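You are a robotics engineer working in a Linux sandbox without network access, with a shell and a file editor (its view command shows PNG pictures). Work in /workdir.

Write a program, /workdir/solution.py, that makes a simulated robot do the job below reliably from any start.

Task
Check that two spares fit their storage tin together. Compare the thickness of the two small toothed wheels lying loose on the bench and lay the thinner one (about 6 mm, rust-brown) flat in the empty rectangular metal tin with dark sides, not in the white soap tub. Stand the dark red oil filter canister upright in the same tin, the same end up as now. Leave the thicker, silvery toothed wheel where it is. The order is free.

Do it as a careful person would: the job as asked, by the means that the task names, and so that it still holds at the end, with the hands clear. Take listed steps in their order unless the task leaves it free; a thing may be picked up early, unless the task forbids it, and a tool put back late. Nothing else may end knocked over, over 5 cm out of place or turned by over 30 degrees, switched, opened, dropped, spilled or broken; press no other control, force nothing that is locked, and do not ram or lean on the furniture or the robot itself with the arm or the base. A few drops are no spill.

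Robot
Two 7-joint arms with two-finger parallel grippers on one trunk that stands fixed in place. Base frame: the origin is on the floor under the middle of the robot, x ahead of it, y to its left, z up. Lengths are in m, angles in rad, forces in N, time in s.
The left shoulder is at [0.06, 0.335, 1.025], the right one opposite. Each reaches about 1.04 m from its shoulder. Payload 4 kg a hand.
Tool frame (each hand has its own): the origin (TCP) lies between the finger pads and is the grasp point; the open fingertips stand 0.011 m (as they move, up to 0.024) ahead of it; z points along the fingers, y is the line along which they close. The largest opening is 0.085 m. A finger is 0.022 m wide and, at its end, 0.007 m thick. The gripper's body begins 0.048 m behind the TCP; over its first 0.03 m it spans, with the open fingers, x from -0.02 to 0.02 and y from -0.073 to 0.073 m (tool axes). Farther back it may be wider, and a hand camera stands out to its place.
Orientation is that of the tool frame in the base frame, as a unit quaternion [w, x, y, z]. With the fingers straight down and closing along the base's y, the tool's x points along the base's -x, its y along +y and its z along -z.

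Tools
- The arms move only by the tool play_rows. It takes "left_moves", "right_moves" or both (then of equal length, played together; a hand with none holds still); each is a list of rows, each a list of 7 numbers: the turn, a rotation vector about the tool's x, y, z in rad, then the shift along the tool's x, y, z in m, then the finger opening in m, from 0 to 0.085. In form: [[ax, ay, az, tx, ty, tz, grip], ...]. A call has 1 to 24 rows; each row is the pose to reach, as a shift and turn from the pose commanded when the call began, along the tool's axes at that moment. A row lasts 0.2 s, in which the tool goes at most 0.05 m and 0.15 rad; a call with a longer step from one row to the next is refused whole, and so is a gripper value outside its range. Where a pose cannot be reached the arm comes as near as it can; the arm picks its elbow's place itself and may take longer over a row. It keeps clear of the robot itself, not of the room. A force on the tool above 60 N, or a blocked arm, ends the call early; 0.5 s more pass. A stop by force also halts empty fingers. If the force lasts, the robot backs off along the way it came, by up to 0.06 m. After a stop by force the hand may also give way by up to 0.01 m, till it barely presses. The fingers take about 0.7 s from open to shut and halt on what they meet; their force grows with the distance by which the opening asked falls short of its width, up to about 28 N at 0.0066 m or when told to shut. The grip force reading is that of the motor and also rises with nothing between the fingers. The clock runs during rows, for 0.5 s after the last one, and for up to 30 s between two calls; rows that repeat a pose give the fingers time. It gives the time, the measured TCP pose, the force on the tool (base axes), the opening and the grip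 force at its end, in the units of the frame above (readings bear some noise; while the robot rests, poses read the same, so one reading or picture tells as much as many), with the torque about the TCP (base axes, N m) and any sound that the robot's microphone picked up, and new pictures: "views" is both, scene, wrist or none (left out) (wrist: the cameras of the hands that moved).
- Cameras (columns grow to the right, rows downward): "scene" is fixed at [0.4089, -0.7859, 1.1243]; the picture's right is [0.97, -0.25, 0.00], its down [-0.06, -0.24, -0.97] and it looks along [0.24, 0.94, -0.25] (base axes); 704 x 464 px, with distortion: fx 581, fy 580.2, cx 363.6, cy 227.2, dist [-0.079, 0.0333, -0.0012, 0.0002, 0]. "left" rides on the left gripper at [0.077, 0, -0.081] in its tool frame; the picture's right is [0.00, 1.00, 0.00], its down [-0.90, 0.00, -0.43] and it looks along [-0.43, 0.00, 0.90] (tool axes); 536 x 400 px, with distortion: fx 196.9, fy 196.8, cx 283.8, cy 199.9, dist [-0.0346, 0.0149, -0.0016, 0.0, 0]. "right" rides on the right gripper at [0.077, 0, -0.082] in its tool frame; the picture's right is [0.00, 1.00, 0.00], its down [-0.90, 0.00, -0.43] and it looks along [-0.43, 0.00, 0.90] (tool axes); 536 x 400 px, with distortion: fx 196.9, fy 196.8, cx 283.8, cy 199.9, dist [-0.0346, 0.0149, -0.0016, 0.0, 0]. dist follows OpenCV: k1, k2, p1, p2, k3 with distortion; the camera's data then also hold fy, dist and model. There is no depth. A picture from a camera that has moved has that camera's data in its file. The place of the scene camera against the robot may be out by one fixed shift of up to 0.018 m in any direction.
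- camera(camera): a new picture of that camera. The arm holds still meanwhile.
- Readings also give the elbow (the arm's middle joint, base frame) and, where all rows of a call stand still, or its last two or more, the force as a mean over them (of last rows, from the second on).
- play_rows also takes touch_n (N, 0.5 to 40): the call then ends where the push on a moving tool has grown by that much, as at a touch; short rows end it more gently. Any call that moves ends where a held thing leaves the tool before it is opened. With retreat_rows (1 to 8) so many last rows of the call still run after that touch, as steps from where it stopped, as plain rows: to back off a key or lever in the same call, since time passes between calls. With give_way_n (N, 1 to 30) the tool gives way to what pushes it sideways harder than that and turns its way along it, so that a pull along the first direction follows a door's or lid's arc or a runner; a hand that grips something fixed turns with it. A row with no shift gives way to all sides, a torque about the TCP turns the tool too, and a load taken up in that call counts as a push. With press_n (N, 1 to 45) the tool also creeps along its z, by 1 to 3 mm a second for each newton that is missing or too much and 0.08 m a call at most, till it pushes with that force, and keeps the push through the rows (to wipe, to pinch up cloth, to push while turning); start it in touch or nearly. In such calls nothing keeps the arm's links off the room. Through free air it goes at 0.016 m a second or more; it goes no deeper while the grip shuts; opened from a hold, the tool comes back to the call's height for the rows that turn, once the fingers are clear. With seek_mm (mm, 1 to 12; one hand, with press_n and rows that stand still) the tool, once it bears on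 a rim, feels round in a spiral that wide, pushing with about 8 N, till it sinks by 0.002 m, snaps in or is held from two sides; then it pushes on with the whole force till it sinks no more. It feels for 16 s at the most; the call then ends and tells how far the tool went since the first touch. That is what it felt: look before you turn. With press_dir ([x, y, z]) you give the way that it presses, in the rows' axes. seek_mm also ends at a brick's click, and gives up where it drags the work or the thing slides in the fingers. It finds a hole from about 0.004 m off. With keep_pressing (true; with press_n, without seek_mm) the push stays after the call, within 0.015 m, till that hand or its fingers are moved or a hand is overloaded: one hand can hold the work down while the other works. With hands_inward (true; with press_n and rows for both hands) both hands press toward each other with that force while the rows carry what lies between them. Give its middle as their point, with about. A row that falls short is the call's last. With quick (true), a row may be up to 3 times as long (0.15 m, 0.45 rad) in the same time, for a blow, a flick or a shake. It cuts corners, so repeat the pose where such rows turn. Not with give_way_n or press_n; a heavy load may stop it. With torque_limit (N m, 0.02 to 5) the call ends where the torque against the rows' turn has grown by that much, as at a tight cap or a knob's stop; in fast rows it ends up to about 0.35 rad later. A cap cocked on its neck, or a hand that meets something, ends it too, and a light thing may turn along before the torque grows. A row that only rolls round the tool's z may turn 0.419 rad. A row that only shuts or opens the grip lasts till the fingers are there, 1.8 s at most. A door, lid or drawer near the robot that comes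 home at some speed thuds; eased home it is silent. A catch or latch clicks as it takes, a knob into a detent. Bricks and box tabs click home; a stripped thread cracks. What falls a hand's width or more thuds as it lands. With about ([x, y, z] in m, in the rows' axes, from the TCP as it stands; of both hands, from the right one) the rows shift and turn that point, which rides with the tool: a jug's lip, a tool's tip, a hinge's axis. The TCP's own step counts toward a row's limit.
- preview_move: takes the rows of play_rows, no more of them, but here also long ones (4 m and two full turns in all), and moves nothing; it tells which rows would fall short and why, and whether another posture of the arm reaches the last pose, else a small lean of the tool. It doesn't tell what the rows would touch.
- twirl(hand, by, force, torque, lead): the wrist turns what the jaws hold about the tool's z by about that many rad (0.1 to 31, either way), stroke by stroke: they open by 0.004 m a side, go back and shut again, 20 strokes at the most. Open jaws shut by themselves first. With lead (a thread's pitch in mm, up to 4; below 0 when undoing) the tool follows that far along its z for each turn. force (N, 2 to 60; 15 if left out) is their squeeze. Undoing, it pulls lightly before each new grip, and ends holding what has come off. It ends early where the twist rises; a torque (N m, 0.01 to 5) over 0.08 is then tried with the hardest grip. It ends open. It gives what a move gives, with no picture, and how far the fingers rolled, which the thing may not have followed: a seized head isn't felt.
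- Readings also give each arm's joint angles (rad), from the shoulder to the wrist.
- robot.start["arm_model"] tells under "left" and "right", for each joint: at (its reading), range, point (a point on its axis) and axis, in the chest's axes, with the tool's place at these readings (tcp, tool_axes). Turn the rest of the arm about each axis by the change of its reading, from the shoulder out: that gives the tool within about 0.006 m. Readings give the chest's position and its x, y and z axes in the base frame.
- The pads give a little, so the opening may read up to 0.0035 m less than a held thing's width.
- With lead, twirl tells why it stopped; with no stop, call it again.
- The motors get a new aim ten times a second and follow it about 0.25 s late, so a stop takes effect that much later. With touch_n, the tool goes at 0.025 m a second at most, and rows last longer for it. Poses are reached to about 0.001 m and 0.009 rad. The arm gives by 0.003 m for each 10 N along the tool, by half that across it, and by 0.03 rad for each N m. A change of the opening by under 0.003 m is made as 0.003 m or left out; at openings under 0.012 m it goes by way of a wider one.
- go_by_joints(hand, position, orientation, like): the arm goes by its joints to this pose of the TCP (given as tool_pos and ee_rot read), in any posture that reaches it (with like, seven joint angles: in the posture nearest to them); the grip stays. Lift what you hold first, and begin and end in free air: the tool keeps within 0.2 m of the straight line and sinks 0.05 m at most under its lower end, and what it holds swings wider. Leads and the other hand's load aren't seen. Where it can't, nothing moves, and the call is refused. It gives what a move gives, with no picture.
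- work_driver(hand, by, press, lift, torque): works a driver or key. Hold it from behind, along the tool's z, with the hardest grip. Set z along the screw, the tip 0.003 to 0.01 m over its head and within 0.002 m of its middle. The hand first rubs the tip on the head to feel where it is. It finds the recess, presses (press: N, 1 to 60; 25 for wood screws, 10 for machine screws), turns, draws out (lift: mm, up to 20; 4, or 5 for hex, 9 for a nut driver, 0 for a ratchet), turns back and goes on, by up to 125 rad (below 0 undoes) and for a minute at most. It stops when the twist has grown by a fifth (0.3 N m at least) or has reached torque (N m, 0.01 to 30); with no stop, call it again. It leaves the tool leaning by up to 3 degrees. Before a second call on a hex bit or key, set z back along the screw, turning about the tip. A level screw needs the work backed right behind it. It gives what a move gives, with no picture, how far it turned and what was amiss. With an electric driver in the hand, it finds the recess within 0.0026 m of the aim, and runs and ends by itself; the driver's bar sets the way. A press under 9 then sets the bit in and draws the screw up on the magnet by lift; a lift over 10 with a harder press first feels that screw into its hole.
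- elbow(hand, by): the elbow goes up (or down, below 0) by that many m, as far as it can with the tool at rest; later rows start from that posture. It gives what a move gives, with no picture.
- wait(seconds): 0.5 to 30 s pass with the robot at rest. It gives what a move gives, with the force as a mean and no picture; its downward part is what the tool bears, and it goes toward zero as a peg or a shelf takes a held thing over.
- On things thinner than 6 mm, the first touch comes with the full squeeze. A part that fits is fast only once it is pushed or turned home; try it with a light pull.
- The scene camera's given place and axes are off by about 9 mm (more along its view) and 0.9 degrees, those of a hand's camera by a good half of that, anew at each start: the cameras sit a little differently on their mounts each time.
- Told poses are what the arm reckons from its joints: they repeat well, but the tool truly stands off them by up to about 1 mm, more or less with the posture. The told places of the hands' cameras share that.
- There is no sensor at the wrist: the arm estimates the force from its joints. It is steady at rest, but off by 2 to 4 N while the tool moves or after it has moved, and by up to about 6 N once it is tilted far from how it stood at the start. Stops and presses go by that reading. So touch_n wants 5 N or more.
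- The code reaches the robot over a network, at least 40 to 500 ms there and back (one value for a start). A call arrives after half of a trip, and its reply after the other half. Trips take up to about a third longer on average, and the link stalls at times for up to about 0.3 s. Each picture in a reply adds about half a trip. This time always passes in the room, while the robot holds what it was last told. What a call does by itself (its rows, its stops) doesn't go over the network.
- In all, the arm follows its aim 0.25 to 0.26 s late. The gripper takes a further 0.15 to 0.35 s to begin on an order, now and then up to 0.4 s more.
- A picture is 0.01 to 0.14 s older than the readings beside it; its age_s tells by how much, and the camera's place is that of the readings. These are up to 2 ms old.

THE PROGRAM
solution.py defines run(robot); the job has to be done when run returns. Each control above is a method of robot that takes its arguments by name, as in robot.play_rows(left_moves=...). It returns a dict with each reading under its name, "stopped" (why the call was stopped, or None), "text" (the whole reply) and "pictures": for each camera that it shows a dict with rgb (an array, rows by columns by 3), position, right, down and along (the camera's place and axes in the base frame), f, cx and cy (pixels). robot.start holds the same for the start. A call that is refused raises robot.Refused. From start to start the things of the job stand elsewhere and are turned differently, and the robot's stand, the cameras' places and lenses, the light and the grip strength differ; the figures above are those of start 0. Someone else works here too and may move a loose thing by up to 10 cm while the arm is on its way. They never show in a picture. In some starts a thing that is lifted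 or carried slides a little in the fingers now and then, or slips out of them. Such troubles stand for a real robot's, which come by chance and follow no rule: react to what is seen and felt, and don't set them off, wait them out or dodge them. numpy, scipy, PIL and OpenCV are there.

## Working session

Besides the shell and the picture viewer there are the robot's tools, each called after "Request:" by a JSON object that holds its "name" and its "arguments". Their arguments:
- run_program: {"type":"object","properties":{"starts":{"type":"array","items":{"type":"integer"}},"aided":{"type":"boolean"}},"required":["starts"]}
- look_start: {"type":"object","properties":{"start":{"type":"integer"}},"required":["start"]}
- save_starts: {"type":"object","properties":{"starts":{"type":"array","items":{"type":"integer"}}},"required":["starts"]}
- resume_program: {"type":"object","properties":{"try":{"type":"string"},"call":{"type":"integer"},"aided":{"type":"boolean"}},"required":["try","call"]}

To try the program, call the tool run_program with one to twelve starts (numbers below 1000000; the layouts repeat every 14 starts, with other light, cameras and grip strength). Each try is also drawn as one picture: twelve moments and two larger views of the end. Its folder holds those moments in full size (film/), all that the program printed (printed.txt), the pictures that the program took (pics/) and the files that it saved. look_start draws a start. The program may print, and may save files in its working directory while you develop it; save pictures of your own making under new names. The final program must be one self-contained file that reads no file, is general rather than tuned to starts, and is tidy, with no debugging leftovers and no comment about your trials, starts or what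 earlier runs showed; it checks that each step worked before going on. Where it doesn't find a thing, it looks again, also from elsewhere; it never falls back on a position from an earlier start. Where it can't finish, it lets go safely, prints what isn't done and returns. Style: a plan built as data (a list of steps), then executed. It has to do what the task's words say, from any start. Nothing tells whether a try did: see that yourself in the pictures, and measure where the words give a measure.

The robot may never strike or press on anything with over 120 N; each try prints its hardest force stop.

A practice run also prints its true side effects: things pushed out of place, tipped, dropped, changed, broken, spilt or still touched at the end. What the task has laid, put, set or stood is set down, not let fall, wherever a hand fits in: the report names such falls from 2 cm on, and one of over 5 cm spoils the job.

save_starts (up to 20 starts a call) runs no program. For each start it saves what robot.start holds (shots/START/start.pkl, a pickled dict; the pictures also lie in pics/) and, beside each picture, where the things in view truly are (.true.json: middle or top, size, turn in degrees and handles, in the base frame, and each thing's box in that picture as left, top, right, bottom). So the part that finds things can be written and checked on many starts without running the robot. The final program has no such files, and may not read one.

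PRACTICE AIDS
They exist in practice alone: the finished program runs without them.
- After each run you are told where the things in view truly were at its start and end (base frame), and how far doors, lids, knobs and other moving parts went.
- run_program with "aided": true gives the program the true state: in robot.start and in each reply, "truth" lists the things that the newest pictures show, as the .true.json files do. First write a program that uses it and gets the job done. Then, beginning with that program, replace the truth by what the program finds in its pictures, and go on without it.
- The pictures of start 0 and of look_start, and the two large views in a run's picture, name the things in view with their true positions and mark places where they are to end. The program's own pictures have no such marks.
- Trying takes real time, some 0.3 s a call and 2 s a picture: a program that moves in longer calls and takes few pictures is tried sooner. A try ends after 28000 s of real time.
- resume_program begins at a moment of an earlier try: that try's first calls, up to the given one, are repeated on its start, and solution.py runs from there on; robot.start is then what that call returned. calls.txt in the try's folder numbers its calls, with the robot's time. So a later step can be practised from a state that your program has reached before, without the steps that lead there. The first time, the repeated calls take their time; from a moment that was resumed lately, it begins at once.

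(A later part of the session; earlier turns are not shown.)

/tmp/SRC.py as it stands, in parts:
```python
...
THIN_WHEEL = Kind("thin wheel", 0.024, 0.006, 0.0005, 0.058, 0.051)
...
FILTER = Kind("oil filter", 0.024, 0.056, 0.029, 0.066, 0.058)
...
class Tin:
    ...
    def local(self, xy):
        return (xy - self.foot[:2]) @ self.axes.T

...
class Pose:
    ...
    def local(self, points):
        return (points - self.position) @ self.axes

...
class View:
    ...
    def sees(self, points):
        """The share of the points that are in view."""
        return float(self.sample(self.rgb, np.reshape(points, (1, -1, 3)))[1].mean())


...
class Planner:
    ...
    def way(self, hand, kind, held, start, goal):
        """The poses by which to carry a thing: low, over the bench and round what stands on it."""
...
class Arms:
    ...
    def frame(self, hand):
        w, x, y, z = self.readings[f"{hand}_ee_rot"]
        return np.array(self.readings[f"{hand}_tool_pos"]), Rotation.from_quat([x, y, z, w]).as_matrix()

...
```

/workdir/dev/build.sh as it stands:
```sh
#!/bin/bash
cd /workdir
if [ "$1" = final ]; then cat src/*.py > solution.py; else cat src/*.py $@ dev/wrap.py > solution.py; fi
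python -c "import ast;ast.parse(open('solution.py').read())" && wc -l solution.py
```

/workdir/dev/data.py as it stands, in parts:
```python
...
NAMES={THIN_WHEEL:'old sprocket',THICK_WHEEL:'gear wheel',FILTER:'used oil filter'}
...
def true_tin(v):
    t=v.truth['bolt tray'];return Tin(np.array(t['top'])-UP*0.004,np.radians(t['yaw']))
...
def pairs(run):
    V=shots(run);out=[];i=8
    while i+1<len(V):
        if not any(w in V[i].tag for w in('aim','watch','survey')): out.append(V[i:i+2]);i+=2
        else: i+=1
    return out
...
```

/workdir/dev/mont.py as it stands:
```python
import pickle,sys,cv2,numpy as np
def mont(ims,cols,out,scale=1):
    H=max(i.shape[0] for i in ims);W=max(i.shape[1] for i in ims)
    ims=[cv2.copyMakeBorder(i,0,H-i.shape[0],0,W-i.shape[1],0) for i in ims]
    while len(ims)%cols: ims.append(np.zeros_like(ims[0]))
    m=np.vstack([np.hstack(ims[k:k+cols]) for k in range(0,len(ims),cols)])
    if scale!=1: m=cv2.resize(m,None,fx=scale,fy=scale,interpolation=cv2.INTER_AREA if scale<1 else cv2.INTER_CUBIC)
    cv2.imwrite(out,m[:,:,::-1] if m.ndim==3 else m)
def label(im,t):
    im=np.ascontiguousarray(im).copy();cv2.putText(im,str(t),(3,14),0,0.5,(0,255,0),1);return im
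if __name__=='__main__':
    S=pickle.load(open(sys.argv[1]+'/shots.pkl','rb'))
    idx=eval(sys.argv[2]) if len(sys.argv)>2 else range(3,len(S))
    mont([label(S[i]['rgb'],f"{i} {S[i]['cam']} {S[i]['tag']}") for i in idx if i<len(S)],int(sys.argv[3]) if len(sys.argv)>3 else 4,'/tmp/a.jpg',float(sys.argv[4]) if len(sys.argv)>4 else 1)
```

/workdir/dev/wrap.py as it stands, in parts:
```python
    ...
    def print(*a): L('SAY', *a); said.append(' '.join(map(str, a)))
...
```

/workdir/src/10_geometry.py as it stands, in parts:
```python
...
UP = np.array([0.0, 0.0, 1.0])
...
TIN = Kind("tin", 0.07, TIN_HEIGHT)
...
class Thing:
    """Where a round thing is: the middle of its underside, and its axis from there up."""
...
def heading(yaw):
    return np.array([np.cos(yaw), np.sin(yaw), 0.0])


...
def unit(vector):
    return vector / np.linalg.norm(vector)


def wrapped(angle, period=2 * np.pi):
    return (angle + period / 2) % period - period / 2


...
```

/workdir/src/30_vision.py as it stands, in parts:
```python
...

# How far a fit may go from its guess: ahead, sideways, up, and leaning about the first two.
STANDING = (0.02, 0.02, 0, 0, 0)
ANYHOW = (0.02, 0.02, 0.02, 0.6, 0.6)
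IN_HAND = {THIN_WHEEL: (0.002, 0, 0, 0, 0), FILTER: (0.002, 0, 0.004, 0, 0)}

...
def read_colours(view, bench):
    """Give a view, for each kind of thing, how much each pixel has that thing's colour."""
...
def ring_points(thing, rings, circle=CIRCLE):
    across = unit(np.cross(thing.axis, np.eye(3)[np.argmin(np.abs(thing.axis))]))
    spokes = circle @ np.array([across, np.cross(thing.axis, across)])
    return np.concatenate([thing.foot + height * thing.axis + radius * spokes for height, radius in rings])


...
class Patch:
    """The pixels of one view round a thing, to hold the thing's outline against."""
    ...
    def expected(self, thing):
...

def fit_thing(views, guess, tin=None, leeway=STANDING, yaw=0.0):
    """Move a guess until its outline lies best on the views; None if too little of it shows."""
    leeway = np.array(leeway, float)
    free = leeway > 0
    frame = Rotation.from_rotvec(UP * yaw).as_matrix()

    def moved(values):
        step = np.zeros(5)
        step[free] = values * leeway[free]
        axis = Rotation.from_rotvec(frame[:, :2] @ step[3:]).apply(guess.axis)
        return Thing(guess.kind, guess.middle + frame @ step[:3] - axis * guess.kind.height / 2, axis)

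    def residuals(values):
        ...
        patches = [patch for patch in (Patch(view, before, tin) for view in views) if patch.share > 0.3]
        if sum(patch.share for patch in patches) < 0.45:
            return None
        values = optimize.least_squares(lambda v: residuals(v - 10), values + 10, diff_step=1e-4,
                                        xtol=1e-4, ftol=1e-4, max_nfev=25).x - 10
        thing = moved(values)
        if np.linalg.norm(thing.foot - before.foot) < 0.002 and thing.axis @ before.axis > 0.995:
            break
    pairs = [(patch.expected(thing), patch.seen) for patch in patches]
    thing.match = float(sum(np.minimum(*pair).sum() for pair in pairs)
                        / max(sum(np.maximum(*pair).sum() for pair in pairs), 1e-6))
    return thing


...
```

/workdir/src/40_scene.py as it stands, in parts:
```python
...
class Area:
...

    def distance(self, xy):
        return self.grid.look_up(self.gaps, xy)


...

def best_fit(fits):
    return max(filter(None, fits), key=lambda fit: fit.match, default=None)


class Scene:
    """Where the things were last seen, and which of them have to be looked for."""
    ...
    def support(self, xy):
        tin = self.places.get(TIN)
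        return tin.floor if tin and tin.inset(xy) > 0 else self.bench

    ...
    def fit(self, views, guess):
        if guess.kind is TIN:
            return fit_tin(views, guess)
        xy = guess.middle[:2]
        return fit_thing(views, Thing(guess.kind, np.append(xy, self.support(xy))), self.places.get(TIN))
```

```bash
cd /workdir && cat src/70_job.py; cat dev/wrap.py; cat dev/data.py; cat dev/exp5.py
```

```text
# ------------------------------------------------------------------ the job

# Camera places for looking the bench over: x, y of the left and of the right camera, height
# over the bench, and the hands' yaw and tilt.  The second round looks from elsewhere.
SURVEYS = (((0.72, 0.22, -0.22, 0.33, 0.0, 0.38), (0.78, 0.33, -0.15, 0.26, 0.79, 0.21),
            (0.78, 0.22, -0.22, 0.24, 0.0, 0.63), (0.78, 0.15, -0.33, 0.26, -0.79, 0.28)),
           ((0.62, 0.36, -0.12, 0.27, 0.3, 0.45), (0.80, 0.42, -0.42, 0.27, 0.0, 0.55),
            (0.62, 0.12, -0.36, 0.27, -0.3, 0.45), (0.84, 0.14, -0.14, 0.25, 0.0, 0.6)))
PARKED = {hand: Pose(np.array([0.45, 0.45 * side, 1.05]), 0.0, 0.35) for hand, side in SIDE.items()}
SQUEEZE = 0.008         # how much narrower than a thing the fingers are told to shut


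@dataclass
class Load:
    """What a hand holds: its foot in the tool frame, and where its outline showed at first."""
    hand: str
    kind: Kind
    foot: np.ndarray
    shown: np.ndarray = None


class Job:
    def __init__(self, robot):
        self.arms = Arms(robot)
        self.scene = Scene()
        self.planner = Planner(self.scene)
        self.mounts = {hand: np.zeros(6) for hand in SIDE}
        self.survey_views = []
        self.load = None
        self.thickness = {}
        self.inspected = False

    # -------------------------------------------------------------- moving

    def go(self, hand, goal, step=0.04, within=0.004):
        """Take a hand straight to a pose, and make sure that it got there."""
        for _ in range(3):
            self.check_stop(self.arms.move({hand: goal}, step))
            if self.arms.miss(hand, goal) < within:
                return
        if self.arms.miss(hand, goal) > max(within, 0.003):
            self.planner.failed.append((hand, goal))
            raise Trouble(f"the {hand} arm fell short of a pose")

    def check_stop(self, stopped, touching=False):
        load = self.load
        if load and ("left the tool" in (stopped or "")
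                     or self.arms.opening(load.hand) < 2 * load.kind.radius - 0.005):
            pose = self.arms.pose(load.hand)
            self.scene[load.kind].foot = np.append(pose.place(load.foot)[:2], self.scene.bench)
            self.let_go()
            raise Trouble(f"the {load.kind.name} slipped out of the fingers")
        if stopped and not touching:
            raise Trouble(f"a move was stopped: {stopped}")

    def touch_down(self, hand, goal):
        """Lower a hand till it meets something near a pose; gives how far over the pose that was."""
        for height, step in ((0.005, 0.005), (-0.012, 0.001)):
            stopped = self.arms.move({hand: goal.shifted(UP * height)}, step, touch_n=TOUCH)
            self.check_stop(stopped, touching=True)
            if stopped:
                break
        return self.arms.pose(hand).position[2] - goal.position[2]

    def rise(self, hand):
        """Take an empty hand up and away from the things, and open it."""
        start = self.arms.pose(hand)
        for height, step in ((0.07, 0.01), (TRAVEL_HEIGHT, 0.03)):
            if self.arms.pose(hand).position[2] < self.scene.bench + height - 0.02:
                self.arms.move({hand: start.at_height(self.scene.bench + height)}, step)
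        self.arms.grip[hand] = WIDE_OPEN

    def travel(self, hand, goal):
        """Take an empty hand to a pose over the things, with the other hand out of its way."""
        for other in SIDE:
            if other != hand and self.arms.miss(other, PARKED[other]) > 0.03:
                self.rise(other)
                self.arms.move({other: PARKED[other]})
        self.go(hand, goal.within_reach(hand), within=0.02)

    def park(self):
        for hand in SIDE:
            self.rise(hand)
        self.arms.move(PARKED)

    def parked(self):
        return all(self.arms.miss(hand, PARKED[hand]) < 0.05 for hand in SIDE)

    def facing_outward(self):
        return all(abs(self.arms.pose(hand).yaw) < 2.7 for hand in SIDE)

    # -------------------------------------------------------------- looking

    def view(self, hand):
        view = self.arms.view(hand, self.mounts[hand])
        read_colours(view, self.scene.bench)
        return view

    def views_of(self, point):
        """Two views of a point from either side, by the hand that is nearer or already at work."""
        hand = min(SIDE, key=lambda hand: np.linalg.norm(point - SHOULDER[hand])
                   + 0.06 * (self.arms.miss(hand, PARKED[hand]) < 0.03))
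        yaw, views = bearing(hand, point), []
        for side in (-0.06, 0.06):
            camera = point - 0.045 * heading(yaw) + side * heading(yaw + np.pi / 2)
            camera[2] = self.scene.bench + 0.235
            self.travel(hand, Pose.putting(CAMERA_IN_TOOL, camera, yaw, 0.62))
            views.append(self.view(hand))
        return views

    def survey(self):
        """Look the bench over with both hands, and learn from it how their cameras are mounted."""
        views = []
        for x, left, right, height, yaw, tilt in SURVEYS[len(self.survey_views) // 8 % 2]:
            cameras = {"left": [x, left, self.scene.bench + height], "right": [x, right, self.scene.bench + height]}
            self.check_stop(self.arms.move({hand: Pose.putting(CAMERA_IN_TOOL, np.array(camera), yaw, tilt).within_reach(hand)
                                            for hand, camera in cameras.items()}))
            views += [self.view(hand) for hand in SIDE]
        self.survey_views += views
        if self.scene.clutter is None:
            self.mounts, self.scene.bench, support = calibrate(self.survey_views, self.scene.bench)
            for view in self.survey_views:
                read_colours(view, self.scene.bench)
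            if min(support.values()) < 60 and len(self.survey_views) < 16:
                raise Trouble("the views overlap too little to tell how the cameras are mounted")
        self.scene.update(views, set(self.scene.missing))
        if self.scene.clutter is None and not self.scene.missing:
            self.scene.map_bench(self.survey_views)

    def find_things(self):
        """Look for what is missing: where it was, and failing that all over the bench."""
        scene = self.scene
        for kind in KINDS:
            if kind in scene.missing and kind in scene.places:
                self.inspect(kind)
        if scene.missing or scene.clutter is None:
            self.survey()
        if scene.missing:
            raise Trouble("not found: " + ", ".join(kind.name for kind in scene.missing))

    def inspect(self, *kinds):
        """Take a close look at things, and at the tin too if they are in it or near it."""
        views = self.views_of(np.mean([self.scene[kind].middle for kind in kinds], axis=0))
        by_tin = TIN in self.scene.places and apart(self.scene[kinds[0]], self.scene[TIN]) < 0.09
        self.scene.update(views, {*kinds, TIN} if by_tin else kinds)
        return views

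    def compare_wheels(self):
        for kind in (THICK_WHEEL, THIN_WHEEL):
            views = self.inspect(kind)
            if kind in self.scene.missing:
                raise Trouble(f"the {kind.name} is not where it was")
            self.thickness[kind] = wheel_thickness(views, self.scene[kind], self.scene.bench)
        print(f"The brown wheel is about {1000 * self.thickness[THIN_WHEEL]:.0f} mm thick, "
              f"the silvery one about {1000 * self.thickness[THICK_WHEEL]:.0f} mm.")

    def brown_wheel_is_thinner(self):
        return self.thickness.get(THIN_WHEEL, np.inf) < self.thickness.get(THICK_WHEEL, 0)

    def inspect_tin(self):
        self.inspect(THIN_WHEEL, FILTER)
        self.inspected = not self.scene.missing

    # -------------------------------------------------------------- handling

    def aim(self, hand, kind, pose, tolerance):
        """Look at a thing from where the hand is, and give the pose shifted along with it."""
        before = self.scene[kind]
        self.scene.update([self.view(hand)], {kind})
        if kind in self.scene.missing or apart(self.scene[kind], before) > tolerance:
            raise Trouble(f"the {kind.name} is not where it was")
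        return pose.shifted((self.scene[kind].foot - before.foot) * [1, 1, 0])

    def pick(self, kind, hand, pose):
        """Go down round a thing, looking at it on the way, then grip it and lift it."""
        bench, opening = self.scene.bench, self.planner.opening(kind)
        self.arms.grip[hand] = opening
        self.travel(hand, pose.at_height(bench + TRAVEL_HEIGHT + 0.02))
        pose = self.aim(hand, kind, pose, 0.008)
        self.go(hand, pose.shifted(UP * (0.066 - kind.grip_height)).within_reach(hand, FULL_REACH), within=0.0015)
        pose = self.aim(hand, kind, pose, 0.005)
        self.inspected, off = False, 0.0
        if kind is THIN_WHEEL:
            # The fingers lengthen as they shut, so feel the surface and back off by that much.
            corners = pose.place(np.array([finger_corner(opening), finger_corner(2 * kind.radius)]))
            touching = pose.shifted(UP * (self.scene[kind].foot[2] - corners[0, 2]))
            self.go(hand, touching.shifted(UP * 0.035), step=0.02, within=0.0015)
            off = self.touch_down(hand, touching)
            if abs(off) < 0.0035:
                pose = pose.shifted(UP * off)
                self.go(hand, pose, within=0.0015)
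        else:
            self.check_stop(self.arms.move({hand: pose}, 0.005, touch_n=TOUCH), touching=True)
        if self.arms.miss(hand, pose) > 0.003:
            self.scene.missing.add(kind)
            self.planner.failed.append((hand, pose))
            raise Trouble(f"the fingers did not get down round the {kind.name}")
        self.aim(hand, kind, pose, 0.004)
        self.arms.set_grip(hand, 2 * kind.radius - SQUEEZE)
        self.load = Load(hand, kind, self.arms.pose(hand).local(self.scene[kind].foot + UP * off) * [1, 0, 1])
        self.check_stop(None)
        self.watch_load()
        self.go(hand, self.carrying(self.arms.pose(hand)), step=0.01)
        self.watch_load()

    def carrying(self, pose):
        """A pose, at the height at which the load clears the tin's rim."""
        return pose.shifted(UP * (self.scene.bench + CARRY_HEIGHT - pose.place(self.load.foot)[2]))

    def watch_load(self):
        """See whether the load has slid in the fingers; gives the view, with the load left out."""
        load = self.load
        view, pose = self.view(load.hand), self.arms.pose(load.hand)
        self.check_stop(None)
        thing = Thing(load.kind, pose.place(load.foot))
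        fit = fit_thing([view], thing, leeway=IN_HAND[load.kind], yaw=pose.yaw)
        if fit and fit.match > 0.5:
            shown = pose.local(fit.foot)
            if load.shown is None:
                load.shown = shown
            elif np.linalg.norm(shown - load.shown) > 0.0018:
                load.foot, load.shown = load.foot + shown - load.shown, shown
        view.hide(ring_points(thing, [(height, load.kind.radius + 0.002) for height in (0, load.kind.height)]))
        return view

    def carry(self, goal):
        load = self.load
        start = self.arms.pose(load.hand)
        for pose in self.planner.way(load.hand, load.kind, load.foot, start, self.carrying(goal)):
            self.go(load.hand, pose, step=0.02, within=0.0015)

    def let_go(self):
        hand, kind = self.load.hand, self.load.kind
        self.load = None
        self.scene.missing.add(kind)
        self.arms.set_grip(hand, kind.release)
        self.rise(hand)

    def set_down(self, goal):
        """Lower the load, and let go if it came to rest at the height expected; else lift it again."""
        hand, kind = self.load.hand, self.load.kind
        if self.touch_down(hand, goal) > 0.0045:
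            self.planner.failed.append((hand, goal))
            self.go(hand, self.carrying(goal), step=0.01)
            return False
        self.scene[kind].foot = goal.place(self.load.foot)
        self.let_go()
        return True

    def set_down_in_tin(self):
        """Carry the load over the tin, see the tin from there, and set the load down in it."""
        load, scene = self.load, self.scene
        tilt, seen_from = self.arms.pose(load.hand).tilt, None
        for _ in range(8):
            goal = self.planner.stance_in_tin(load.hand, tilt, load.kind, load.foot).pose
            if goal is None:
                break
            self.carry(goal)
            if seen_from and self.arms.miss(load.hand, seen_from) < 0.008:
                if self.set_down(goal):
                    return
            scene.update([self.watch_load()], {TIN}, held=load.kind)
            if TIN in scene.missing:
                break
            seen_from = self.arms.pose(load.hand)
        raise Trouble(f"the {load.kind.name} could not be set down in the tin")

    def set_down_on_bench(self, spot):
        load = self.load
        tilt = self.arms.pose(load.hand).tilt
        goal = self.planner.stance(load.hand, tilt, load.kind, spot, load.foot, load.kind.release).pose
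        if goal is not None:
            self.carry(goal)
        if goal is None or not self.set_down(goal):
            raise Trouble(f"the {load.kind.name} could not be set down on the bench")

    def put_in_tin(self, kind):
        transfer = self.planner.transfer(kind)
        if transfer.cost == np.inf:
            raise Trouble(f"no hand can take the {kind.name} to the tin")
        self.pick(kind, transfer.pick.hand, transfer.pick.pose)
        if transfer.spot is None:
            self.set_down_in_tin()
        else:
            self.set_down_on_bench(transfer.spot)

    def wheel_in_tin(self):
        """Whether the thin wheel lies flat in the tin, with room beside it for the filter."""
        scene = self.scene
        if not scene.in_tin(THIN_WHEEL):
            return False
        return self.filter_in_tin() or slack_beside(scene[TIN].local(scene[THIN_WHEEL].foot[:2])).max() > 0.0015

    def filter_in_tin(self):
        scene = self.scene
        return (scene.in_tin(FILTER) and np.linalg.norm(scene[FILTER].foot - scene[THIN_WHEEL].foot)
                > FILTER.radius + THIN_WHEEL.radius - 0.003)

    def back_off(self):
        """Set down whatever is held, on the bench if that can be done, and raise the hands."""
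        if self.load:
            with suppress(Trouble):
                self.set_down_on_bench(self.planner.free_spot(self.load.kind))
        if self.load:
            with suppress(Trouble):
                pose = self.arms.pose(self.load.hand)
                self.touch_down(self.load.hand, pose.shifted(UP * (self.scene.bench - pose.place(self.load.foot)[2])))
        if self.load:
            self.let_go()
        for hand in SIDE:
            self.rise(hand)


# ------------------------------------------------------------------ the plan

@dataclass
class Step:
    """Something to bring about, how to tell that it holds, and how often to try."""
    aim: str
    holds: Callable[[], bool]
    act: Callable[[], None]
    tries: int


def make_plan(job):
    return [
        Step("turn the hand cameras outward", job.facing_outward, job.arms.turn_cameras_outward, 2),
        Step("find the tin, both wheels and the filter",
             lambda: job.scene.clutter is not None and not job.scene.missing, job.find_things, 60),
        Step("see that the brown wheel is the thinner one", job.brown_wheel_is_thinner, job.compare_wheels, 4),
        Step("lay the thin wheel flat in the tin", job.wheel_in_tin, partial(job.put_in_tin, THIN_WHEEL), 25),
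        Step("stand the filter upright in the tin", job.filter_in_tin, partial(job.put_in_tin, FILTER), 25),
        Step("see both in the tin together", lambda: job.inspected, job.inspect_tin, 6),
        Step("take the hands clear", job.parked, job.park, 2),
    ]


def run(robot):
    """Work on the first step that does not hold, until all hold or one has run out of tries."""
    job = Job(robot)
    plan = make_plan(job)
    while (step := next((step for step in plan if not step.holds()), None)) and step.tries > 0:
        step.tries -= 1
        try:
            step.act()
        except Trouble as trouble:
            print(f"Trying to {step.aim}: {trouble}.")
            job.back_off()
    if step is None:
        print("The thin wheel and the oil filter fit in the tin together.")
        return
    job.park()
    print("Not done: " + "; ".join(step.aim for step in plan if not step.holds()) + ".")


# ---- dev logging
import pickle as _pk, sys as _sys, time as _time, traceback as _tb, builtins as _bi
_real_run = run
_NAMES = {THIN_WHEEL: 'old sprocket', THICK_WHEEL: 'gear wheel', FILTER: 'used oil filter', TIN: 'tin of bolts'}
def run(robot):
    global print
    log = open('log.txt', 'w'); shots = []; truth = {}; said = []; st = {'t': 0, 'job': None}
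    np.set_printoptions(suppress=True, linewidth=200)
    def L(*a): _bi.print('%6.1f' % st['t'], *a, file=log, flush=True)
    def print(*a): L('SAY', *a); said.append(' '.join(map(str, a)))
    def who(): return '/'.join(f.name for f in _tb.extract_stack()[:-2] if f.name not in ('run', '<module>', 'main', 'f', 'go', 'move', '_run_module_as_main', '_run_code', 'put_in_tin', 'view', 'check_stop', 'find_things', 'views_of'))[-40:]
    def note(rep):
        st['t'] = rep['t']
        for t in rep.get('truth') or []: truth[t['name']] = t
    note(robot.start)
    play, view, snote, init = Arms.play, Arms.view, Scene.note, Job.__init__
    def f(self, rows, **o):
        s = play(self, rows, **o); r = self.readings; note(r)
        for h in rows:
            p = self.pose(h)
            L(who(), h, len(rows[h]), np.round(p.position, 4), np.round(np.degrees([p.yaw, p.tilt]), 1), 'w', r[h + '_opening'], 'F', r[h + '_force'], 'str %.3f' % p.stretch(h), ('STOP ' + s[11:18] + s[30:70]) if s else '', *[l for l in r['text'].splitlines() if 'sound' in l or 'short' in l])
        return s
    Arms.play = f
    def f(self, hand, mount):
        v = view(self, hand, mount); note(self.readings)
        d = dict(self.readings['pictures'][hand]); d.update(cam=hand, tag=who(), truth=dict(truth), p=v.tool_position, R=v.tool_rotation, open=v.opening, mount=np.array(mount), t=st['t'], bench=st['job'].scene.bench)
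        d['rgb'] = cv2.imencode('.png', np.asarray(d['rgb']))[1]
        L('VIEW', len(shots), who()); shots.append(d); return v
    Arms.view = f
    def f(self, kind, place):
        snote(self, kind, place); t = truth.get(_NAMES[kind])
        if place is None: L('   MISSING', kind.name, t and (t['centre'], t['tilt'])); return
        L('   SEEN', kind.name, np.round(place.middle, 4), 'match %.2f' % place.match, 'yaw %.1f' % np.degrees(place.yaw) if kind is TIN else 'lean %.0f' % np.degrees(place.lean), *(('err', np.round((place.middle - t['centre']) * 1000, 1), t['tilt']) if t else ()))
    Scene.note = f
    def f(self, robot): init(self, robot); st['job'] = self
    Job.__init__ = f
    try:
        if '_prepare' in globals(): _prepare(robot, L, truth)
        _real_run(robot)
    except Exception:
        L(_tb.format_exc()); said.append('EXC ' + _tb.format_exc()[-400:])
    finally:
        _pk.dump(shots, open('shots.pkl', 'wb'))
    short = [s.split(': ', 1)[-1].replace('the thin wheel', 'W').replace('the oil filter', 'F').replace(' out of the fingers', '').replace('is not where it was', 'moved').replace('The brown wheel is about', '').replace(' mm thick, the silvery one about ', '/').replace('The thin wheel and F fit in the tin together.', 'DONE') if not s.startswith(('Not', 'EXC')) else s for s in said]
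    _bi.print('t=%.0f views=%d' % (st['t'], len(shots)), ' '.join(short))
import sys,glob,pickle,time,os
sys.path.insert(0,'/workdir/dev')
from mont import mont,label
src=''.join(open(f).read() for f in sorted(glob.glob('/workdir/src/*.py')))
exec(compile(src,'SRC','exec'),globals())
open('/tmp/SRC.py','w').write(src)
RUNS=['runs/007_start0','runs/007_start10']+sorted(glob.glob('runs/009_start*'),key=lambda s:int(s.split('start')[1]))
def mkview(s,mount=None):
    v=View(s['cam'],s,s['p'],s['R'],s['open'],np.zeros(6) if mount is None else mount);v.tag=s['tag'];v.truth=s['truth'];return v
def load(run,recal=False):
    S=[s for s in pickle.load(open(run+'/shots.pkl','rb'))[3:] if s['cam']!='scene']
    f=run+'/cal.pkl'
    if recal or not os.path.exists(f):
        pickle.dump(calibrate([mkview(s) for s in S if s['tag']=='survey'],0.8),open(f,'wb'))
    m,b,sup=pickle.load(open(f,'rb'))
    return [mkview(s,m[s['cam']]) for s in S],m,b,sup
NAMES={THIN_WHEEL:'old sprocket',THICK_WHEEL:'gear wheel',FILTER:'used oil filter'}
def true_thing(v,k):
    t=v.truth.get(NAMES[k])
    return None if t is None else Thing(k,np.array(t['centre'])-UP*k.height/2)
def true_tin(v):
    t=v.truth['bolt tray'];return Tin(np.array(t['top'])-UP*0.004,np.radians(t['yaw']))
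def shots(run):
    V=[]
    for i,s in enumerate(pickle.load(open(run+'/shots.pkl','rb'))):
        s['rgb']=cv2.imdecode(s['rgb'],-1);v=mkview(s,s['mount']);v.bench=s['bench'];v.i=i;v.t=s['t'];V.append(v)
    return V
def pairs(run):
    V=shots(run);out=[];i=8
    while i+1<len(V):
        if not any(w in V[i].tag for w in('aim','watch','survey')): out.append(V[i:i+2]);i+=2
        else: i+=1
    return out
def crop(v,p,half=70,scale=2):
    x,y=np.int32(v.project(np.array(p)));im=cv2.copyMakeBorder(np.uint8(v.rgb),200,200,200,200,0)
    x=np.clip(x,-100,636);y=np.clip(y,-100,500)
    return cv2.resize(im[y+200-half:y+200+half,x+200-half:x+200+half],None,fx=scale,fy=scale,interpolation=cv2.INTER_CUBIC),np.array([x-half,y-half])


def _prepare(robot, L, truth):
    import builtins
    rng = np.random.default_rng(int(abs(robot.start['left_tool_pos'][0]) * 1e4))
    job = Job(robot); sc = job.scene; out = []
    job.arms.turn_cameras_outward(); job.find_things()
    N = {THIN_WHEEL: 'old sprocket', FILTER: 'used oil filter'}
    def state(k):
        t = truth[N[k]]; tin = true_tin(); c = np.array(t['centre'])
        return f"{np.round(tin.local(c[:2]) * 1000)} z{(c[2] - .8) * 1000:.0f} t{t['tilt']}"
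    def true_tin():
        t = truth['bolt tray']; return Tin(np.array(t['top']) - UP * .004, np.radians(t['yaw']))
    def look(k):
        job.views_of(np.array(truth[N[k]]['centre'])); job.views_of(np.array(truth[N[k]]['centre'])) if np.linalg.norm(np.array(truth[N[k]]['centre']) - sc[k].middle) > 0.05 else 0
    def sync(k):
        sc.places[k] = Thing(k, np.array(truth[N[k]]['centre']) - UP * k.height / 2); sc.missing.clear(); t = true_tin(); sc[TIN].foot[:2] = t.foot[:2]; sc[TIN].yaw = t.yaw
    def drop(k, inset):
        for _ in range(8):
            try:
                sync(k); T = job.planner.transfer(k)
                if T.pick is None or T.cost == np.inf: out.append('noplan'); return None
                job.pick(k, T.pick.hand, T.pick.pose); tin = sc[TIN]; h = T.pick.hand
                if T.spot is not None: job.set_down_on_bench(T.spot); look(k); continue
                for _ in range(200):
                    ax = rng.integers(2); loc = rng.uniform(-1, 1, 2) * (TIN_INNER - 0.012); loc[ax] = rng.choice([-1, 1]) * (TIN_INNER[ax] + 0.0015 - inset)
                    p = job.arms.pose(h); goal = job.carrying(Pose.putting(job.load.foot, tin.spot(loc), bearing(h, tin.foot), p.tilt))
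                    if goal.stretch(h) < 0.725 and min(o.distance(tin.spot(loc)[:2]) for o in sc.others(k, TIN, THIN_WHEEL)) > 0.06 and sc.off_bench.distance(tin.spot(loc)[:2]) > 0.07: break
                job.carry(goal); job.let_go(); look(k)
                out.append(f'| drop {k.name[:3]} {np.round(loc * 1000)} -> {state(k)}')
                return tin.axes[ax] * np.sign(loc[ax])
            except Trouble as e:
                L('TROUBLE', e); job.back_off(); look(k)
    def drag(shift):
        k = THIN_WHEEL; c = np.array(truth[N[k]]['centre']); tin0 = true_tin()
        h = min(SIDE, key=lambda h: np.linalg.norm(c - SHOULDER[h])); to = np.append(c[:2] + shift, 0); to[2] = sc.support(to[:2]) + 0.006
        for tilt in TILTS:
            a = Pose.putting(finger_corner(0) * [min(1, tilt / 0.1), 1, 1], c + UP * 0.003, bearing(h, c), tilt); b = a.shifted(to - c - UP * 0.003)
            if max(a.shifted(UP * .04).stretch(h), b.shifted(UP * .04).stretch(h)) < 0.715: break
        job.arms.grip[h] = 0.0; job.travel(h, a.at_height(0.94)); job.go(h, a.shifted(UP * 0.03))
        off = job.touch_down(h, a.shifted(UP * 0.008)) + 0.008
        s = job.arms.move({h: b.shifted(-UP * 0.003)}, 0.003); F = job.arms.readings[h + '_force']
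        job.rise(h); look(k)
        out.append(f'| drag {np.round(tin0.axes @ shift * 1000)} t{np.degrees(tilt):.0f} off{off * 1000:.0f} F{F[2]} {s or ""}-> {state(k)} tin {np.round((true_tin().foot - tin0.foot)[:2] * 1000)}')
    try:
        n = drop(THIN_WHEEL, -rng.uniform(0.003, 0.02))
        for _ in range(2):
            if truth[N[THIN_WHEEL]]['tilt'] > 3: drag(n * 0.025)
        if truth[N[THIN_WHEEL]]['tilt'] <= 3 and true_tin().inset(np.array(truth[N[THIN_WHEEL]]['centre'])[:2]) < 0: n = drop(THIN_WHEEL, rng.uniform(0.003, 0.02))
        for _ in range(2):
            tin = true_tin(); loc = tin.local(np.array(truth[N[THIN_WHEEL]]['centre'])[:2])
            if truth[N[THIN_WHEEL]]['centre'][2] > 0.809: drag((np.clip(loc, -TIN_INNER + 0.036, TIN_INNER - 0.036) - loc) @ tin.axes)
        tin = true_tin(); loc = tin.local(np.array(truth[N[THIN_WHEEL]]['centre'])[:2])
        drag((np.array([-0.028 if loc[0] > 0.02 or -0.02 < loc[0] < 0 else 0.028, 0]) - loc) @ tin.axes); sync(THIN_WHEEL)
        drop(FILTER, rng.uniform(-0.02, 0.02))
    except Trouble as e:
        out.append(str(e))
    builtins.print(*out)
    globals()['_real_run'] = lambda robot: None
```

```bash
cd /workdir && dev/build.sh final && cat > dev/t_pairs.py <<'EOF'
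exec(open('/workdir/dev/data.py').read())
for run in sorted(glob.glob('runs/012_*')):
    for P in pairs(run):
        v=P[1];tin=true_tin(v);out=[]
        for k in (THIN_WHEEL,FILTER):
            t=v.truth[NAMES[k]];c=np.array(t['centre'])
            if min(w.sees(c) for w in P)>0 and np.linalg.norm((P[0].position+P[1].position)[:2]/2-c[:2])<0.12:
                out.append(f"{k.name[:3]} {np.round(tin.local(c[:2])*1000)} z{(c[2]-.8)*1000:.0f} t{t['tilt']}")
        print(run[9:],P[0].i,*out)
print(v.truth[NAMES[FILTER]])
EOF
python dev/t_pairs.py; cat dev/mont.py
```

```text
1408 solution.py
start1 13 thi [72. 24.] z20 t48
start1 15 thi [72. 24.] z20 t48
start1 17 thi [90. 22.] z3 t0
start1 19 thi [90. 22.] z3 t0
start1 26 thi [-37.  -8.] z19 t32
start1 28 thi [-37.  -8.] z19 t32
start1 30 thi [-27.  -6.] z7 t0
start1 32 thi [-27.  -6.] z7 t0
start1 34 thi [25.  0.] z7 t0
start1 36 thi [25.  0.] z7 t0
start1 43 oil [-124.   -8.] z24 t90
start1 45 oil [-124.   -8.] z24 t90
start11 11 thi [119. 370.] z3 t0
start11 18 thi [-89.  27.] z3 t0
start11 20 thi [-89.  27.] z3 t0
start11 27 thi [-24.  22.] z20 t34
start11 29 thi [-24.  22.] z20 t34
start11 31 thi [-23.  14.] z7 t0
start11 33 thi [-23.  14.] z7 t0
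start11 35 thi [22.  3.] z7 t0
start11 37 thi [22.  3.] z7 t0
start11 44 oil [  41. -112.] z24 t90
start20 13 thi [23. 60.] z17 t40
start20 15 thi [23. 60.] z17 t40
start20 17 thi [ 66. 126.] z3 t0
start20 19 thi [ 66. 126.] z3 t0
start20 26 thi [ -2. -20.] z19 t32
start20 28 thi [ -2. -20.] z19 t32
start20 30 thi [ -4. -10.] z7 t0
start20 32 thi [ -4. -10.] z7 t0
start20 34 thi [-27.  -1.] z7 t0
start20 36 thi [-27.  -1.] z7 t0
start20 43 thi [-29.  -1.] z7 t0 oil [-13. -10.] z33 t90
start20 45 thi [-29.  -1.] z7 t0 oil [-13. -10.] z33 t90
start21 13 thi [-22.  68.] z3 t0
start21 15 thi [-22.  68.] z3 t0
start21 22 thi [13. 22.] z20 t34
start21 24 thi [13. 22.] z20 t34
start21 26 thi [11. 12.] z7 t0
start21 28 thi [11. 12.] z7 t0
start21 30 thi [25.  1.] z7 t0
start21 32 thi [25.  1.] z7 t0
start21 39 oil [  1. 106.] z24 t90
start21 41 oil [  1. 106.] z24 t90
start23 13 thi [-75.  18.] z24 t90 oil [-106.   99.] z28 t0
start23 15 thi [-75.  18.] z24 t90 oil [-106.   99.] z28 t0
start23 17 thi [-85.  12.] z3 t180
start23 19 thi [-85.  12.] z3 t180
start23 21 thi [-108.   13.] z3 t180
start23 23 thi [-108.   13.] z3 t180
start23 25 thi [-93.  -1.] z3 t180
start23 27 thi [-93.  -1.] z3 t180
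start23 34 thi [-93.  -0.] z3 t180 oil [-159.   25.] z29 t158
start23 36 thi [-93.  -0.] z3 t180 oil [-159.   25.] z29 t158
start27 11 thi [  29. -366.] z3 t0
start27 18 thi [-22.  21.] z19 t32
start27 20 thi [-22.  21.] z19 t32
start27 23 thi [-22.  21.] z19 t32
start27 26 thi [-22.  21.] z19 t32
start27 29 thi [-22.  21.] z19 t32
start27 32 thi [-22.  21.] z19 t32
start27 35 thi [-22.  21.] z19 t32
start27 38 thi [-22.  21.] z19 t32
start6 11 thi [-379.  364.] z3 t0
start6 13 thi [-379.  364.] z3 t0
start6 20 thi [-69. -11.] z21 t53
start6 22 thi [-69. -11.] z21 t53
start6 24 thi [-77. -11.] z17 t40
start6 26 thi [-77. -11.] z17 t40
start6 28 thi [-87. -10.] z3 t0
start6 30 thi [-87. -10.] z3 t0
start6 37 thi [-55.  26.] z31 t0
start6 39 thi [-55.  26.] z31 t0
start6 41 thi [-51.  22.] z31 t0
start6 43 thi [-51.  22.] z31 t0
start6 45 thi [-22.   9.] z7 t0
start6 47 thi [-22.   9.] z7 t0
start6 49 thi [25. -2.] z7 t0
start6 51 thi [25. -2.] z7 t0
start6 58 oil [-60.   2.] z56 t2
start6 60 oil [-60.   2.] z56 t2
start7 11 thi [ -97. -272.] z3 t0
start7 13 thi [ -97. -272.] z3 t0
start7 20 thi [-37. -50.] z22 t57
start7 22 thi [-37. -50.] z22 t57
start7 24 thi [-36. -68.] z3 t0
start7 26 thi [-36. -68.] z3 t0
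start7 33 thi [-5. 15.] z7 t0
start7 35 thi [-5. 15.] z7 t0
start7 37 thi [-24.   2.] z7 t0
start7 39 thi [-24.   2.] z7 t0
start7 46 oil [   0. -103.] z24 t90
start7 48 oil [   0. -103.] z24 t90
{'name': 'used oil filter', 'centre': [0.803, -0.156, 0.824], 'size': [0.048, 0.047, 0.056], 'yaw': -5.0, 'tilt': 90, 'foot_top_z': [0.799, 0.849]}
import pickle,sys,cv2,numpy as np
def mont(ims,cols,out,scale=1):
    H=max(i.shape[0] for i in ims);W=max(i.shape[1] for i in ims)
    ims=[cv2.copyMakeBorder(i,0,H-i.shape[0],0,W-i.shape[1],0) for i in ims]
    while len(ims)%cols: ims.append(np.zeros_like(ims[0]))
    m=np.vstack([np.hstack(ims[k:k+cols]) for k in range(0,len(ims),cols)])
    if scale!=1: m=cv2.resize(m,None,fx=scale,fy=scale,interpolation=cv2.INTER_AREA if scale<1 else cv2.INTER_CUBIC)
    cv2.imwrite(out,m[:,:,::-1] if m.ndim==3 else m)
def label(im,t):
    im=np.ascontiguousarray(im).copy();cv2.putText(im,str(t),(3,14),0,0.5,(0,255,0),1);return im
if __name__=='__main__':
    S=pickle.load(open(sys.argv[1]+'/shots.pkl','rb'))
    idx=eval(sys.argv[2]) if len(sys.argv)>2 else range(3,len(S))
    mont([label(S[i]['rgb'],f"{i} {S[i]['cam']} {S[i]['tag']}") for i in idx if i<len(S)],int(sys.argv[3]) if len(sys.argv)>3 else 4,'/tmp/a.jpg',float(sys.argv[4]) if len(sys.argv)>4 else 1)
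```

```bash
cd /workdir && python - <<'EOF'
p='src/30_vision.py';s=open(p).read()
s=s.replace('''STANDING = (0.02, 0.02, 0, 0, 0)
ANYHOW''','''STANDING = (0.02, 0.02, 0, 0, 0)
UNTURNED = (0.02, 0.02, 0.02, 0, 0)
ANYHOW''')
s=s.replace('''    pairs = [(patch.expected(thing), patch.seen) for patch in patches]
    thing.match = float(sum(np.minimum(*pair).sum() for pair in pairs)
                        / max(sum(np.maximum(*pair).sum() for pair in pairs), 1e-6))
    return thing
''','''    return replace(thing, match=overlap(patches, thing))


def fit_anyhow(views, guess, tin=None):
    """Fit a thing that may lean, lie on its side or rest on something else."""
    level = fit_thing(views, guess, tin, UNTURNED)
    if level is None:
        return None
    leans = (0.5, 1.0, 1.57) if guess.kind is THIN_WHEEL else (0.5, 1.0, 1.57, 2.5)
    axes = [np.cos(lean) * UP + np.sin(lean) * heading(yaw) for lean in leans for yaw in np.arange(12) * np.pi / 6]
    patches = [Patch(view, level, tin) for view in views]
    turned = sorted((level.turned(axis) for axis in axes), key=lambda thing: -overlap(patches, thing))
    return best_fit(fit_thing(views, start, tin, ANYHOW) for start in [level, level.turned(-UP), *turned[:4]])


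def best_fit(fits):
    return max(filter(None, fits), key=lambda fit: fit.match, default=None)
''')
s=s.replace('''def fit_thing(views''','''def overlap(patches, thing):
    """How well a thing's outline and the pixels of its colour coincide, from 0 to 1."""
    pairs = [(patch.expected(thing), patch.seen) for patch in patches]
    return float(sum(np.minimum(*pair).sum() for pair in pairs)
                 / max(sum(np.maximum(*pair).sum() for pair in pairs), 1e-6))


def fit_thing(views''')
s=s.replace('''        axis = Rotation.from_rotvec(frame[:, :2] @ step[3:]).apply(guess.axis)
        return Thing(guess.kind, guess.middle + frame @ step[:3] - axis * guess.kind.height / 2, axis)
''','''        axis = unit(guess.axis + step[3:] @ square_to(guess.axis))
        return Thing(guess.kind, guess.middle + frame @ step[:3] - axis * guess.kind.height / 2, axis)
''')
s=s.replace('''    across = unit(np.cross(thing.axis, np.eye(3)[np.argmin(np.abs(thing.axis))]))
    spokes = circle @ np.array([across, np.cross(thing.axis, across)])
''','''    spokes = circle @ square_to(thing.axis)
''')
s=s.replace("ahead, sideways, up, and leaning about the first two.","ahead, sideways, up, and leaning either way.")
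open(p,'w').write(s)
p='src/40_scene.py';s=open(p).read()
s=s.replace('''def best_fit(fits):
    return max(filter(None, fits), key=lambda fit: fit.match, default=None)


''','')
open(p,'w').write(s)
p='src/10_geometry.py';s=open(p).read()
s=s.replace('''    def distance(self, xy):
        """Level distance from points to the thing's outline''','''    def turned(self, axis):
        return Thing(self.kind, self.middle - axis * self.kind.height / 2, axis)

    def distance(self, xy):
        """Level distance from points to the thing's outline''')
s=s.replace('''def wrapped(''','''def square_to(axis):
    """Two directions at right angles to an axis and to each other."""
    across = unit(np.cross(axis, np.eye(3)[np.argmin(np.abs(axis))]))
    return np.array([across, np.cross(axis, across)])


def wrapped(''')
open(p,'w').write(s)
EOF
cat > dev/t_any.py <<'EOF'
exec(open('/workdir/dev/data.py').read())
from multiprocessing import Pool
def do(run):
    out=[];last={}
    for P in pairs(run):
        v=P[1];tin=true_tin(v)
        for w in P: read_colours(w,w.bench)
        sc=Scene();sc.bench=v.bench;sc.places[TIN]=tin
        for k in (THIN_WHEEL,FILTER):
            t=v.truth[NAMES[k]];c=np.array(t['centre'])
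            if min(w.sees(c) for w in P)>0 and np.linalg.norm((P[0].position+P[1].position)[:2]/2-c[:2])<0.12:
                if k in last and np.linalg.norm(last[k]-c)<.002: continue
                last[k]=c
                g=Thing(k,np.append(c[:2]+[.005,-.005],sc.support(c[:2])))
                t0=time.time();a=fit_thing(P,g,tin);b=fit_anyhow(P,g,tin)
                out.append(f"{run[9:]:8}{P[0].i:3} {k.name[:3]} z{(c[2]-.8)*1000:3.0f} t{t['tilt']:3} | std {a.match if a else 0:.2f} | any "+(f"{b.match:.2f} lean {np.degrees(b.lean):3.0f} err {np.round((b.middle-c)*1000)} dir {np.degrees(np.arctan2(b.axis[1],b.axis[0])):.0f} {t['yaw']}" if b else 'None')+f" {time.time()-t0:.1f}s")
    return out
if __name__=='__main__':
    for o in Pool(os.cpu_count()).map(do,sorted(glob.glob(sys.argv[1]))): print('\n'.join(o))
EOF
nproc; OMP_NUM_THREADS=1 python dev/t_any.py 'runs/012_*'
```

```text
2
start1   13 thi z 20 t 48 | std 0.54 | any 0.63 lean 133 err [-0. -0. -1.] dir 100 -7.0 0.9s
start1   17 thi z  3 t  0 | std 0.65 | any 0.67 lean 173 err [-2.  0.  8.] dir -10 -17.0 0.8s
start1   26 thi z 19 t 32 | std 0.65 | any 0.73 lean  34 err [-1.  1. -0.] dir -81 32.0 0.6s
start1   30 thi z  7 t  0 | std 0.77 | any 0.78 lean  12 err [ 0. -0.  0.] dir 99 38.0 0.7s
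start1   34 thi z  7 t  0 | std 0.79 | any 0.79 lean 179 err [ 0. -1.  0.] dir -58 38.0 0.6s
start1   43 oil z 24 t 90 | std 0.71 | any 0.93 lean  87 err [ 0. -0. -1.] dir 97 9.0 1.2s
start11  11 thi z  3 t  0 | std 0.72 | any 0.73 lean 171 err [-1.  1.  6.] dir 17 -156.0 0.8s
start11  18 thi z  3 t  0 | std 0.62 | any 0.65 lean 172 err [-2.  0.  9.] dir -1 -140.0 0.7s
start11  27 thi z 20 t 34 | std 0.61 | any 0.74 lean  36 err [-0. -1.  2.] dir 99 -152.0 0.8s
start11  31 thi z  7 t  0 | std 0.73 | any 0.73 lean  10 err [-0. -1.  1.] dir 156 -148.0 0.6s
start11  35 thi z  7 t  0 | std 0.78 | any 0.79 lean   5 err [-1.  0.  0.] dir -176 -154.0 0.7s
start11  44 oil z 24 t 90 | std 0.71 | any 0.93 lean  87 err [ 1. -0. -0.] dir 95 -174.0 1.5s
start20  13 thi z 17 t 40 | std 0.61 | any 0.67 lean 145 err [-2. -1.  1.] dir 26 -166.0 0.8s
start20  17 thi z  3 t  0 | std 0.72 | any 0.74 lean 173 err [-2.  1.  4.] dir -15 -55.0 0.8s
start20  26 thi z 19 t 32 | std 0.69 | any 0.76 lean  31 err [ 1.  1. -2.] dir -146 -51.0 0.6s
start20  30 thi z  7 t  0 | std 0.76 | any 0.76 lean   4 err [-0.  0. -1.] dir -176 -53.0 0.6s
start20  34 thi z  7 t  0 | std 0.77 | any 0.77 lean   7 err [-0. -1.  0.] dir -121 -53.0 0.7s
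start20  43 oil z 33 t 90 | std 0.70 | any 0.91 lean  87 err [ 1. -0. -1.] dir 31 -63.0 1.3s
start21  13 thi z  3 t  0 | std 0.76 | any 0.77 lean 175 err [-2. -1.  6.] dir -5 127.0 0.7s
start21  22 thi z 20 t 34 | std 0.59 | any 0.68 lean  36 err [-1.  2.  2.] dir -89 177.0 0.7s
start21  26 thi z  7 t  0 | std 0.76 | any 0.77 lean   9 err [-0. -1. -1.] dir 57 175.0 0.7s
start21  30 thi z  7 t  0 | std 0.77 | any 0.77 lean   5 err [-0. -1. -2.] dir 50 174.0 0.7s
start21  39 oil z 24 t 90 | std 0.71 | any 0.93 lean  89 err [-0. -1. -1.] dir 89 -3.0 1.2s
start23  13 thi z 24 t 90 | std 0.39 | any 0.56 lean  88 err [1. 1. 5.] dir 91 -179.0 1.8s
start23  13 oil z 28 t  0 | std 0.85 | any 0.86 lean   1 err [ 1.  0. -2.] dir -165 167.0 1.1s
start23  17 thi z  3 t180 | std 0.64 | any 0.67 lean 170 err [-1. -0.  9.] dir -23 -128.0 0.7s
start23  21 thi z  3 t180 | std 0.65 | any 0.66 lean 171 err [-2.  1.  6.] dir -7 -128.0 0.7s
start23  25 thi z  3 t180 | std 0.65 | any 0.67 lean 171 err [-1.  0.  7.] dir -19 -133.0 0.7s
start23  34 oil z 29 t158 | std 0.69 | any 0.95 lean 158 err [ 1. -0. -0.] dir -24 92.0 1.8s
start27  11 thi z  3 t  0 | std 0.73 | any 0.75 lean 171 err [-1.  0.  6.] dir 3 -110.0 0.7s
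start27  18 thi z 19 t 32 | std 0.61 | any 0.69 lean  39 err [-0.  2. -0.] dir -93 -75.0 0.7s
start6   11 thi z  3 t  0 | std 0.72 | any 0.74 lean 170 err [-1. -0.  5.] dir -6 171.0 0.8s
start6   20 thi z 21 t 53 | std 0.51 | any 0.61 lean  50 err [ 1. -1. -1.] dir -57 -151.0 0.9s
start6   24 thi z 17 t 40 | std 0.59 | any 0.65 lean  35 err [-1.  0.  3.] dir -61 -148.0 0.8s
start6   28 thi z  3 t  0 | std 0.64 | any 0.66 lean 173 err [-1.  0.  7.] dir 12 -147.0 0.7s
start6   37 thi z 31 t  0 | std 0.47 | any 0.70 lean 173 err [-1.  0.  3.] dir -23 -114.0 1.0s
start6   41 thi z 31 t  0 | std 0.46 | any 0.70 lean 174 err [-0. -0.  3.] dir -45 -114.0 0.8s
start6   45 thi z  7 t  0 | std 0.77 | any 0.77 lean   7 err [-0.  0. -0.] dir -143 -117.0 0.7s
start6   49 thi z  7 t  0 | std 0.79 | any 0.79 lean   4 err [-1.  0. -1.] dir -163 -117.0 0.6s
start6   58 oil z 56 t  2 | std 0.48 | any 0.86 lean   2 err [-0. -0. -1.] dir -108 -141.0 1.2s
start7   11 thi z  3 t  0 | std 0.69 | any 0.70 lean 171 err [-1.  1.  5.] dir 9 124.0 0.7s
start7   20 thi z 22 t 57 | std 0.39 | any 0.47 lean  69 err [ 1.  0. -1.] dir -99 158.0 2.8s
start7   24 thi z  3 t  0 | std 0.68 | any 0.69 lean 172 err [-1.  0.  5.] dir 37 150.0 0.7s
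start7   33 thi z  7 t  0 | std 0.72 | any 0.73 lean  11 err [-0.  1. -1.] dir 57 84.0 0.9s
start7   37 thi z  7 t  0 | std 0.73 | any 0.74 lean   9 err [-0.  1. -3.] dir 85 92.0 0.8s
start7   46 oil z 24 t 90 | std 0.71 | any 0.93 lean  89 err [ 0.  2. -1.] dir -94 -5.0 1.3s
```

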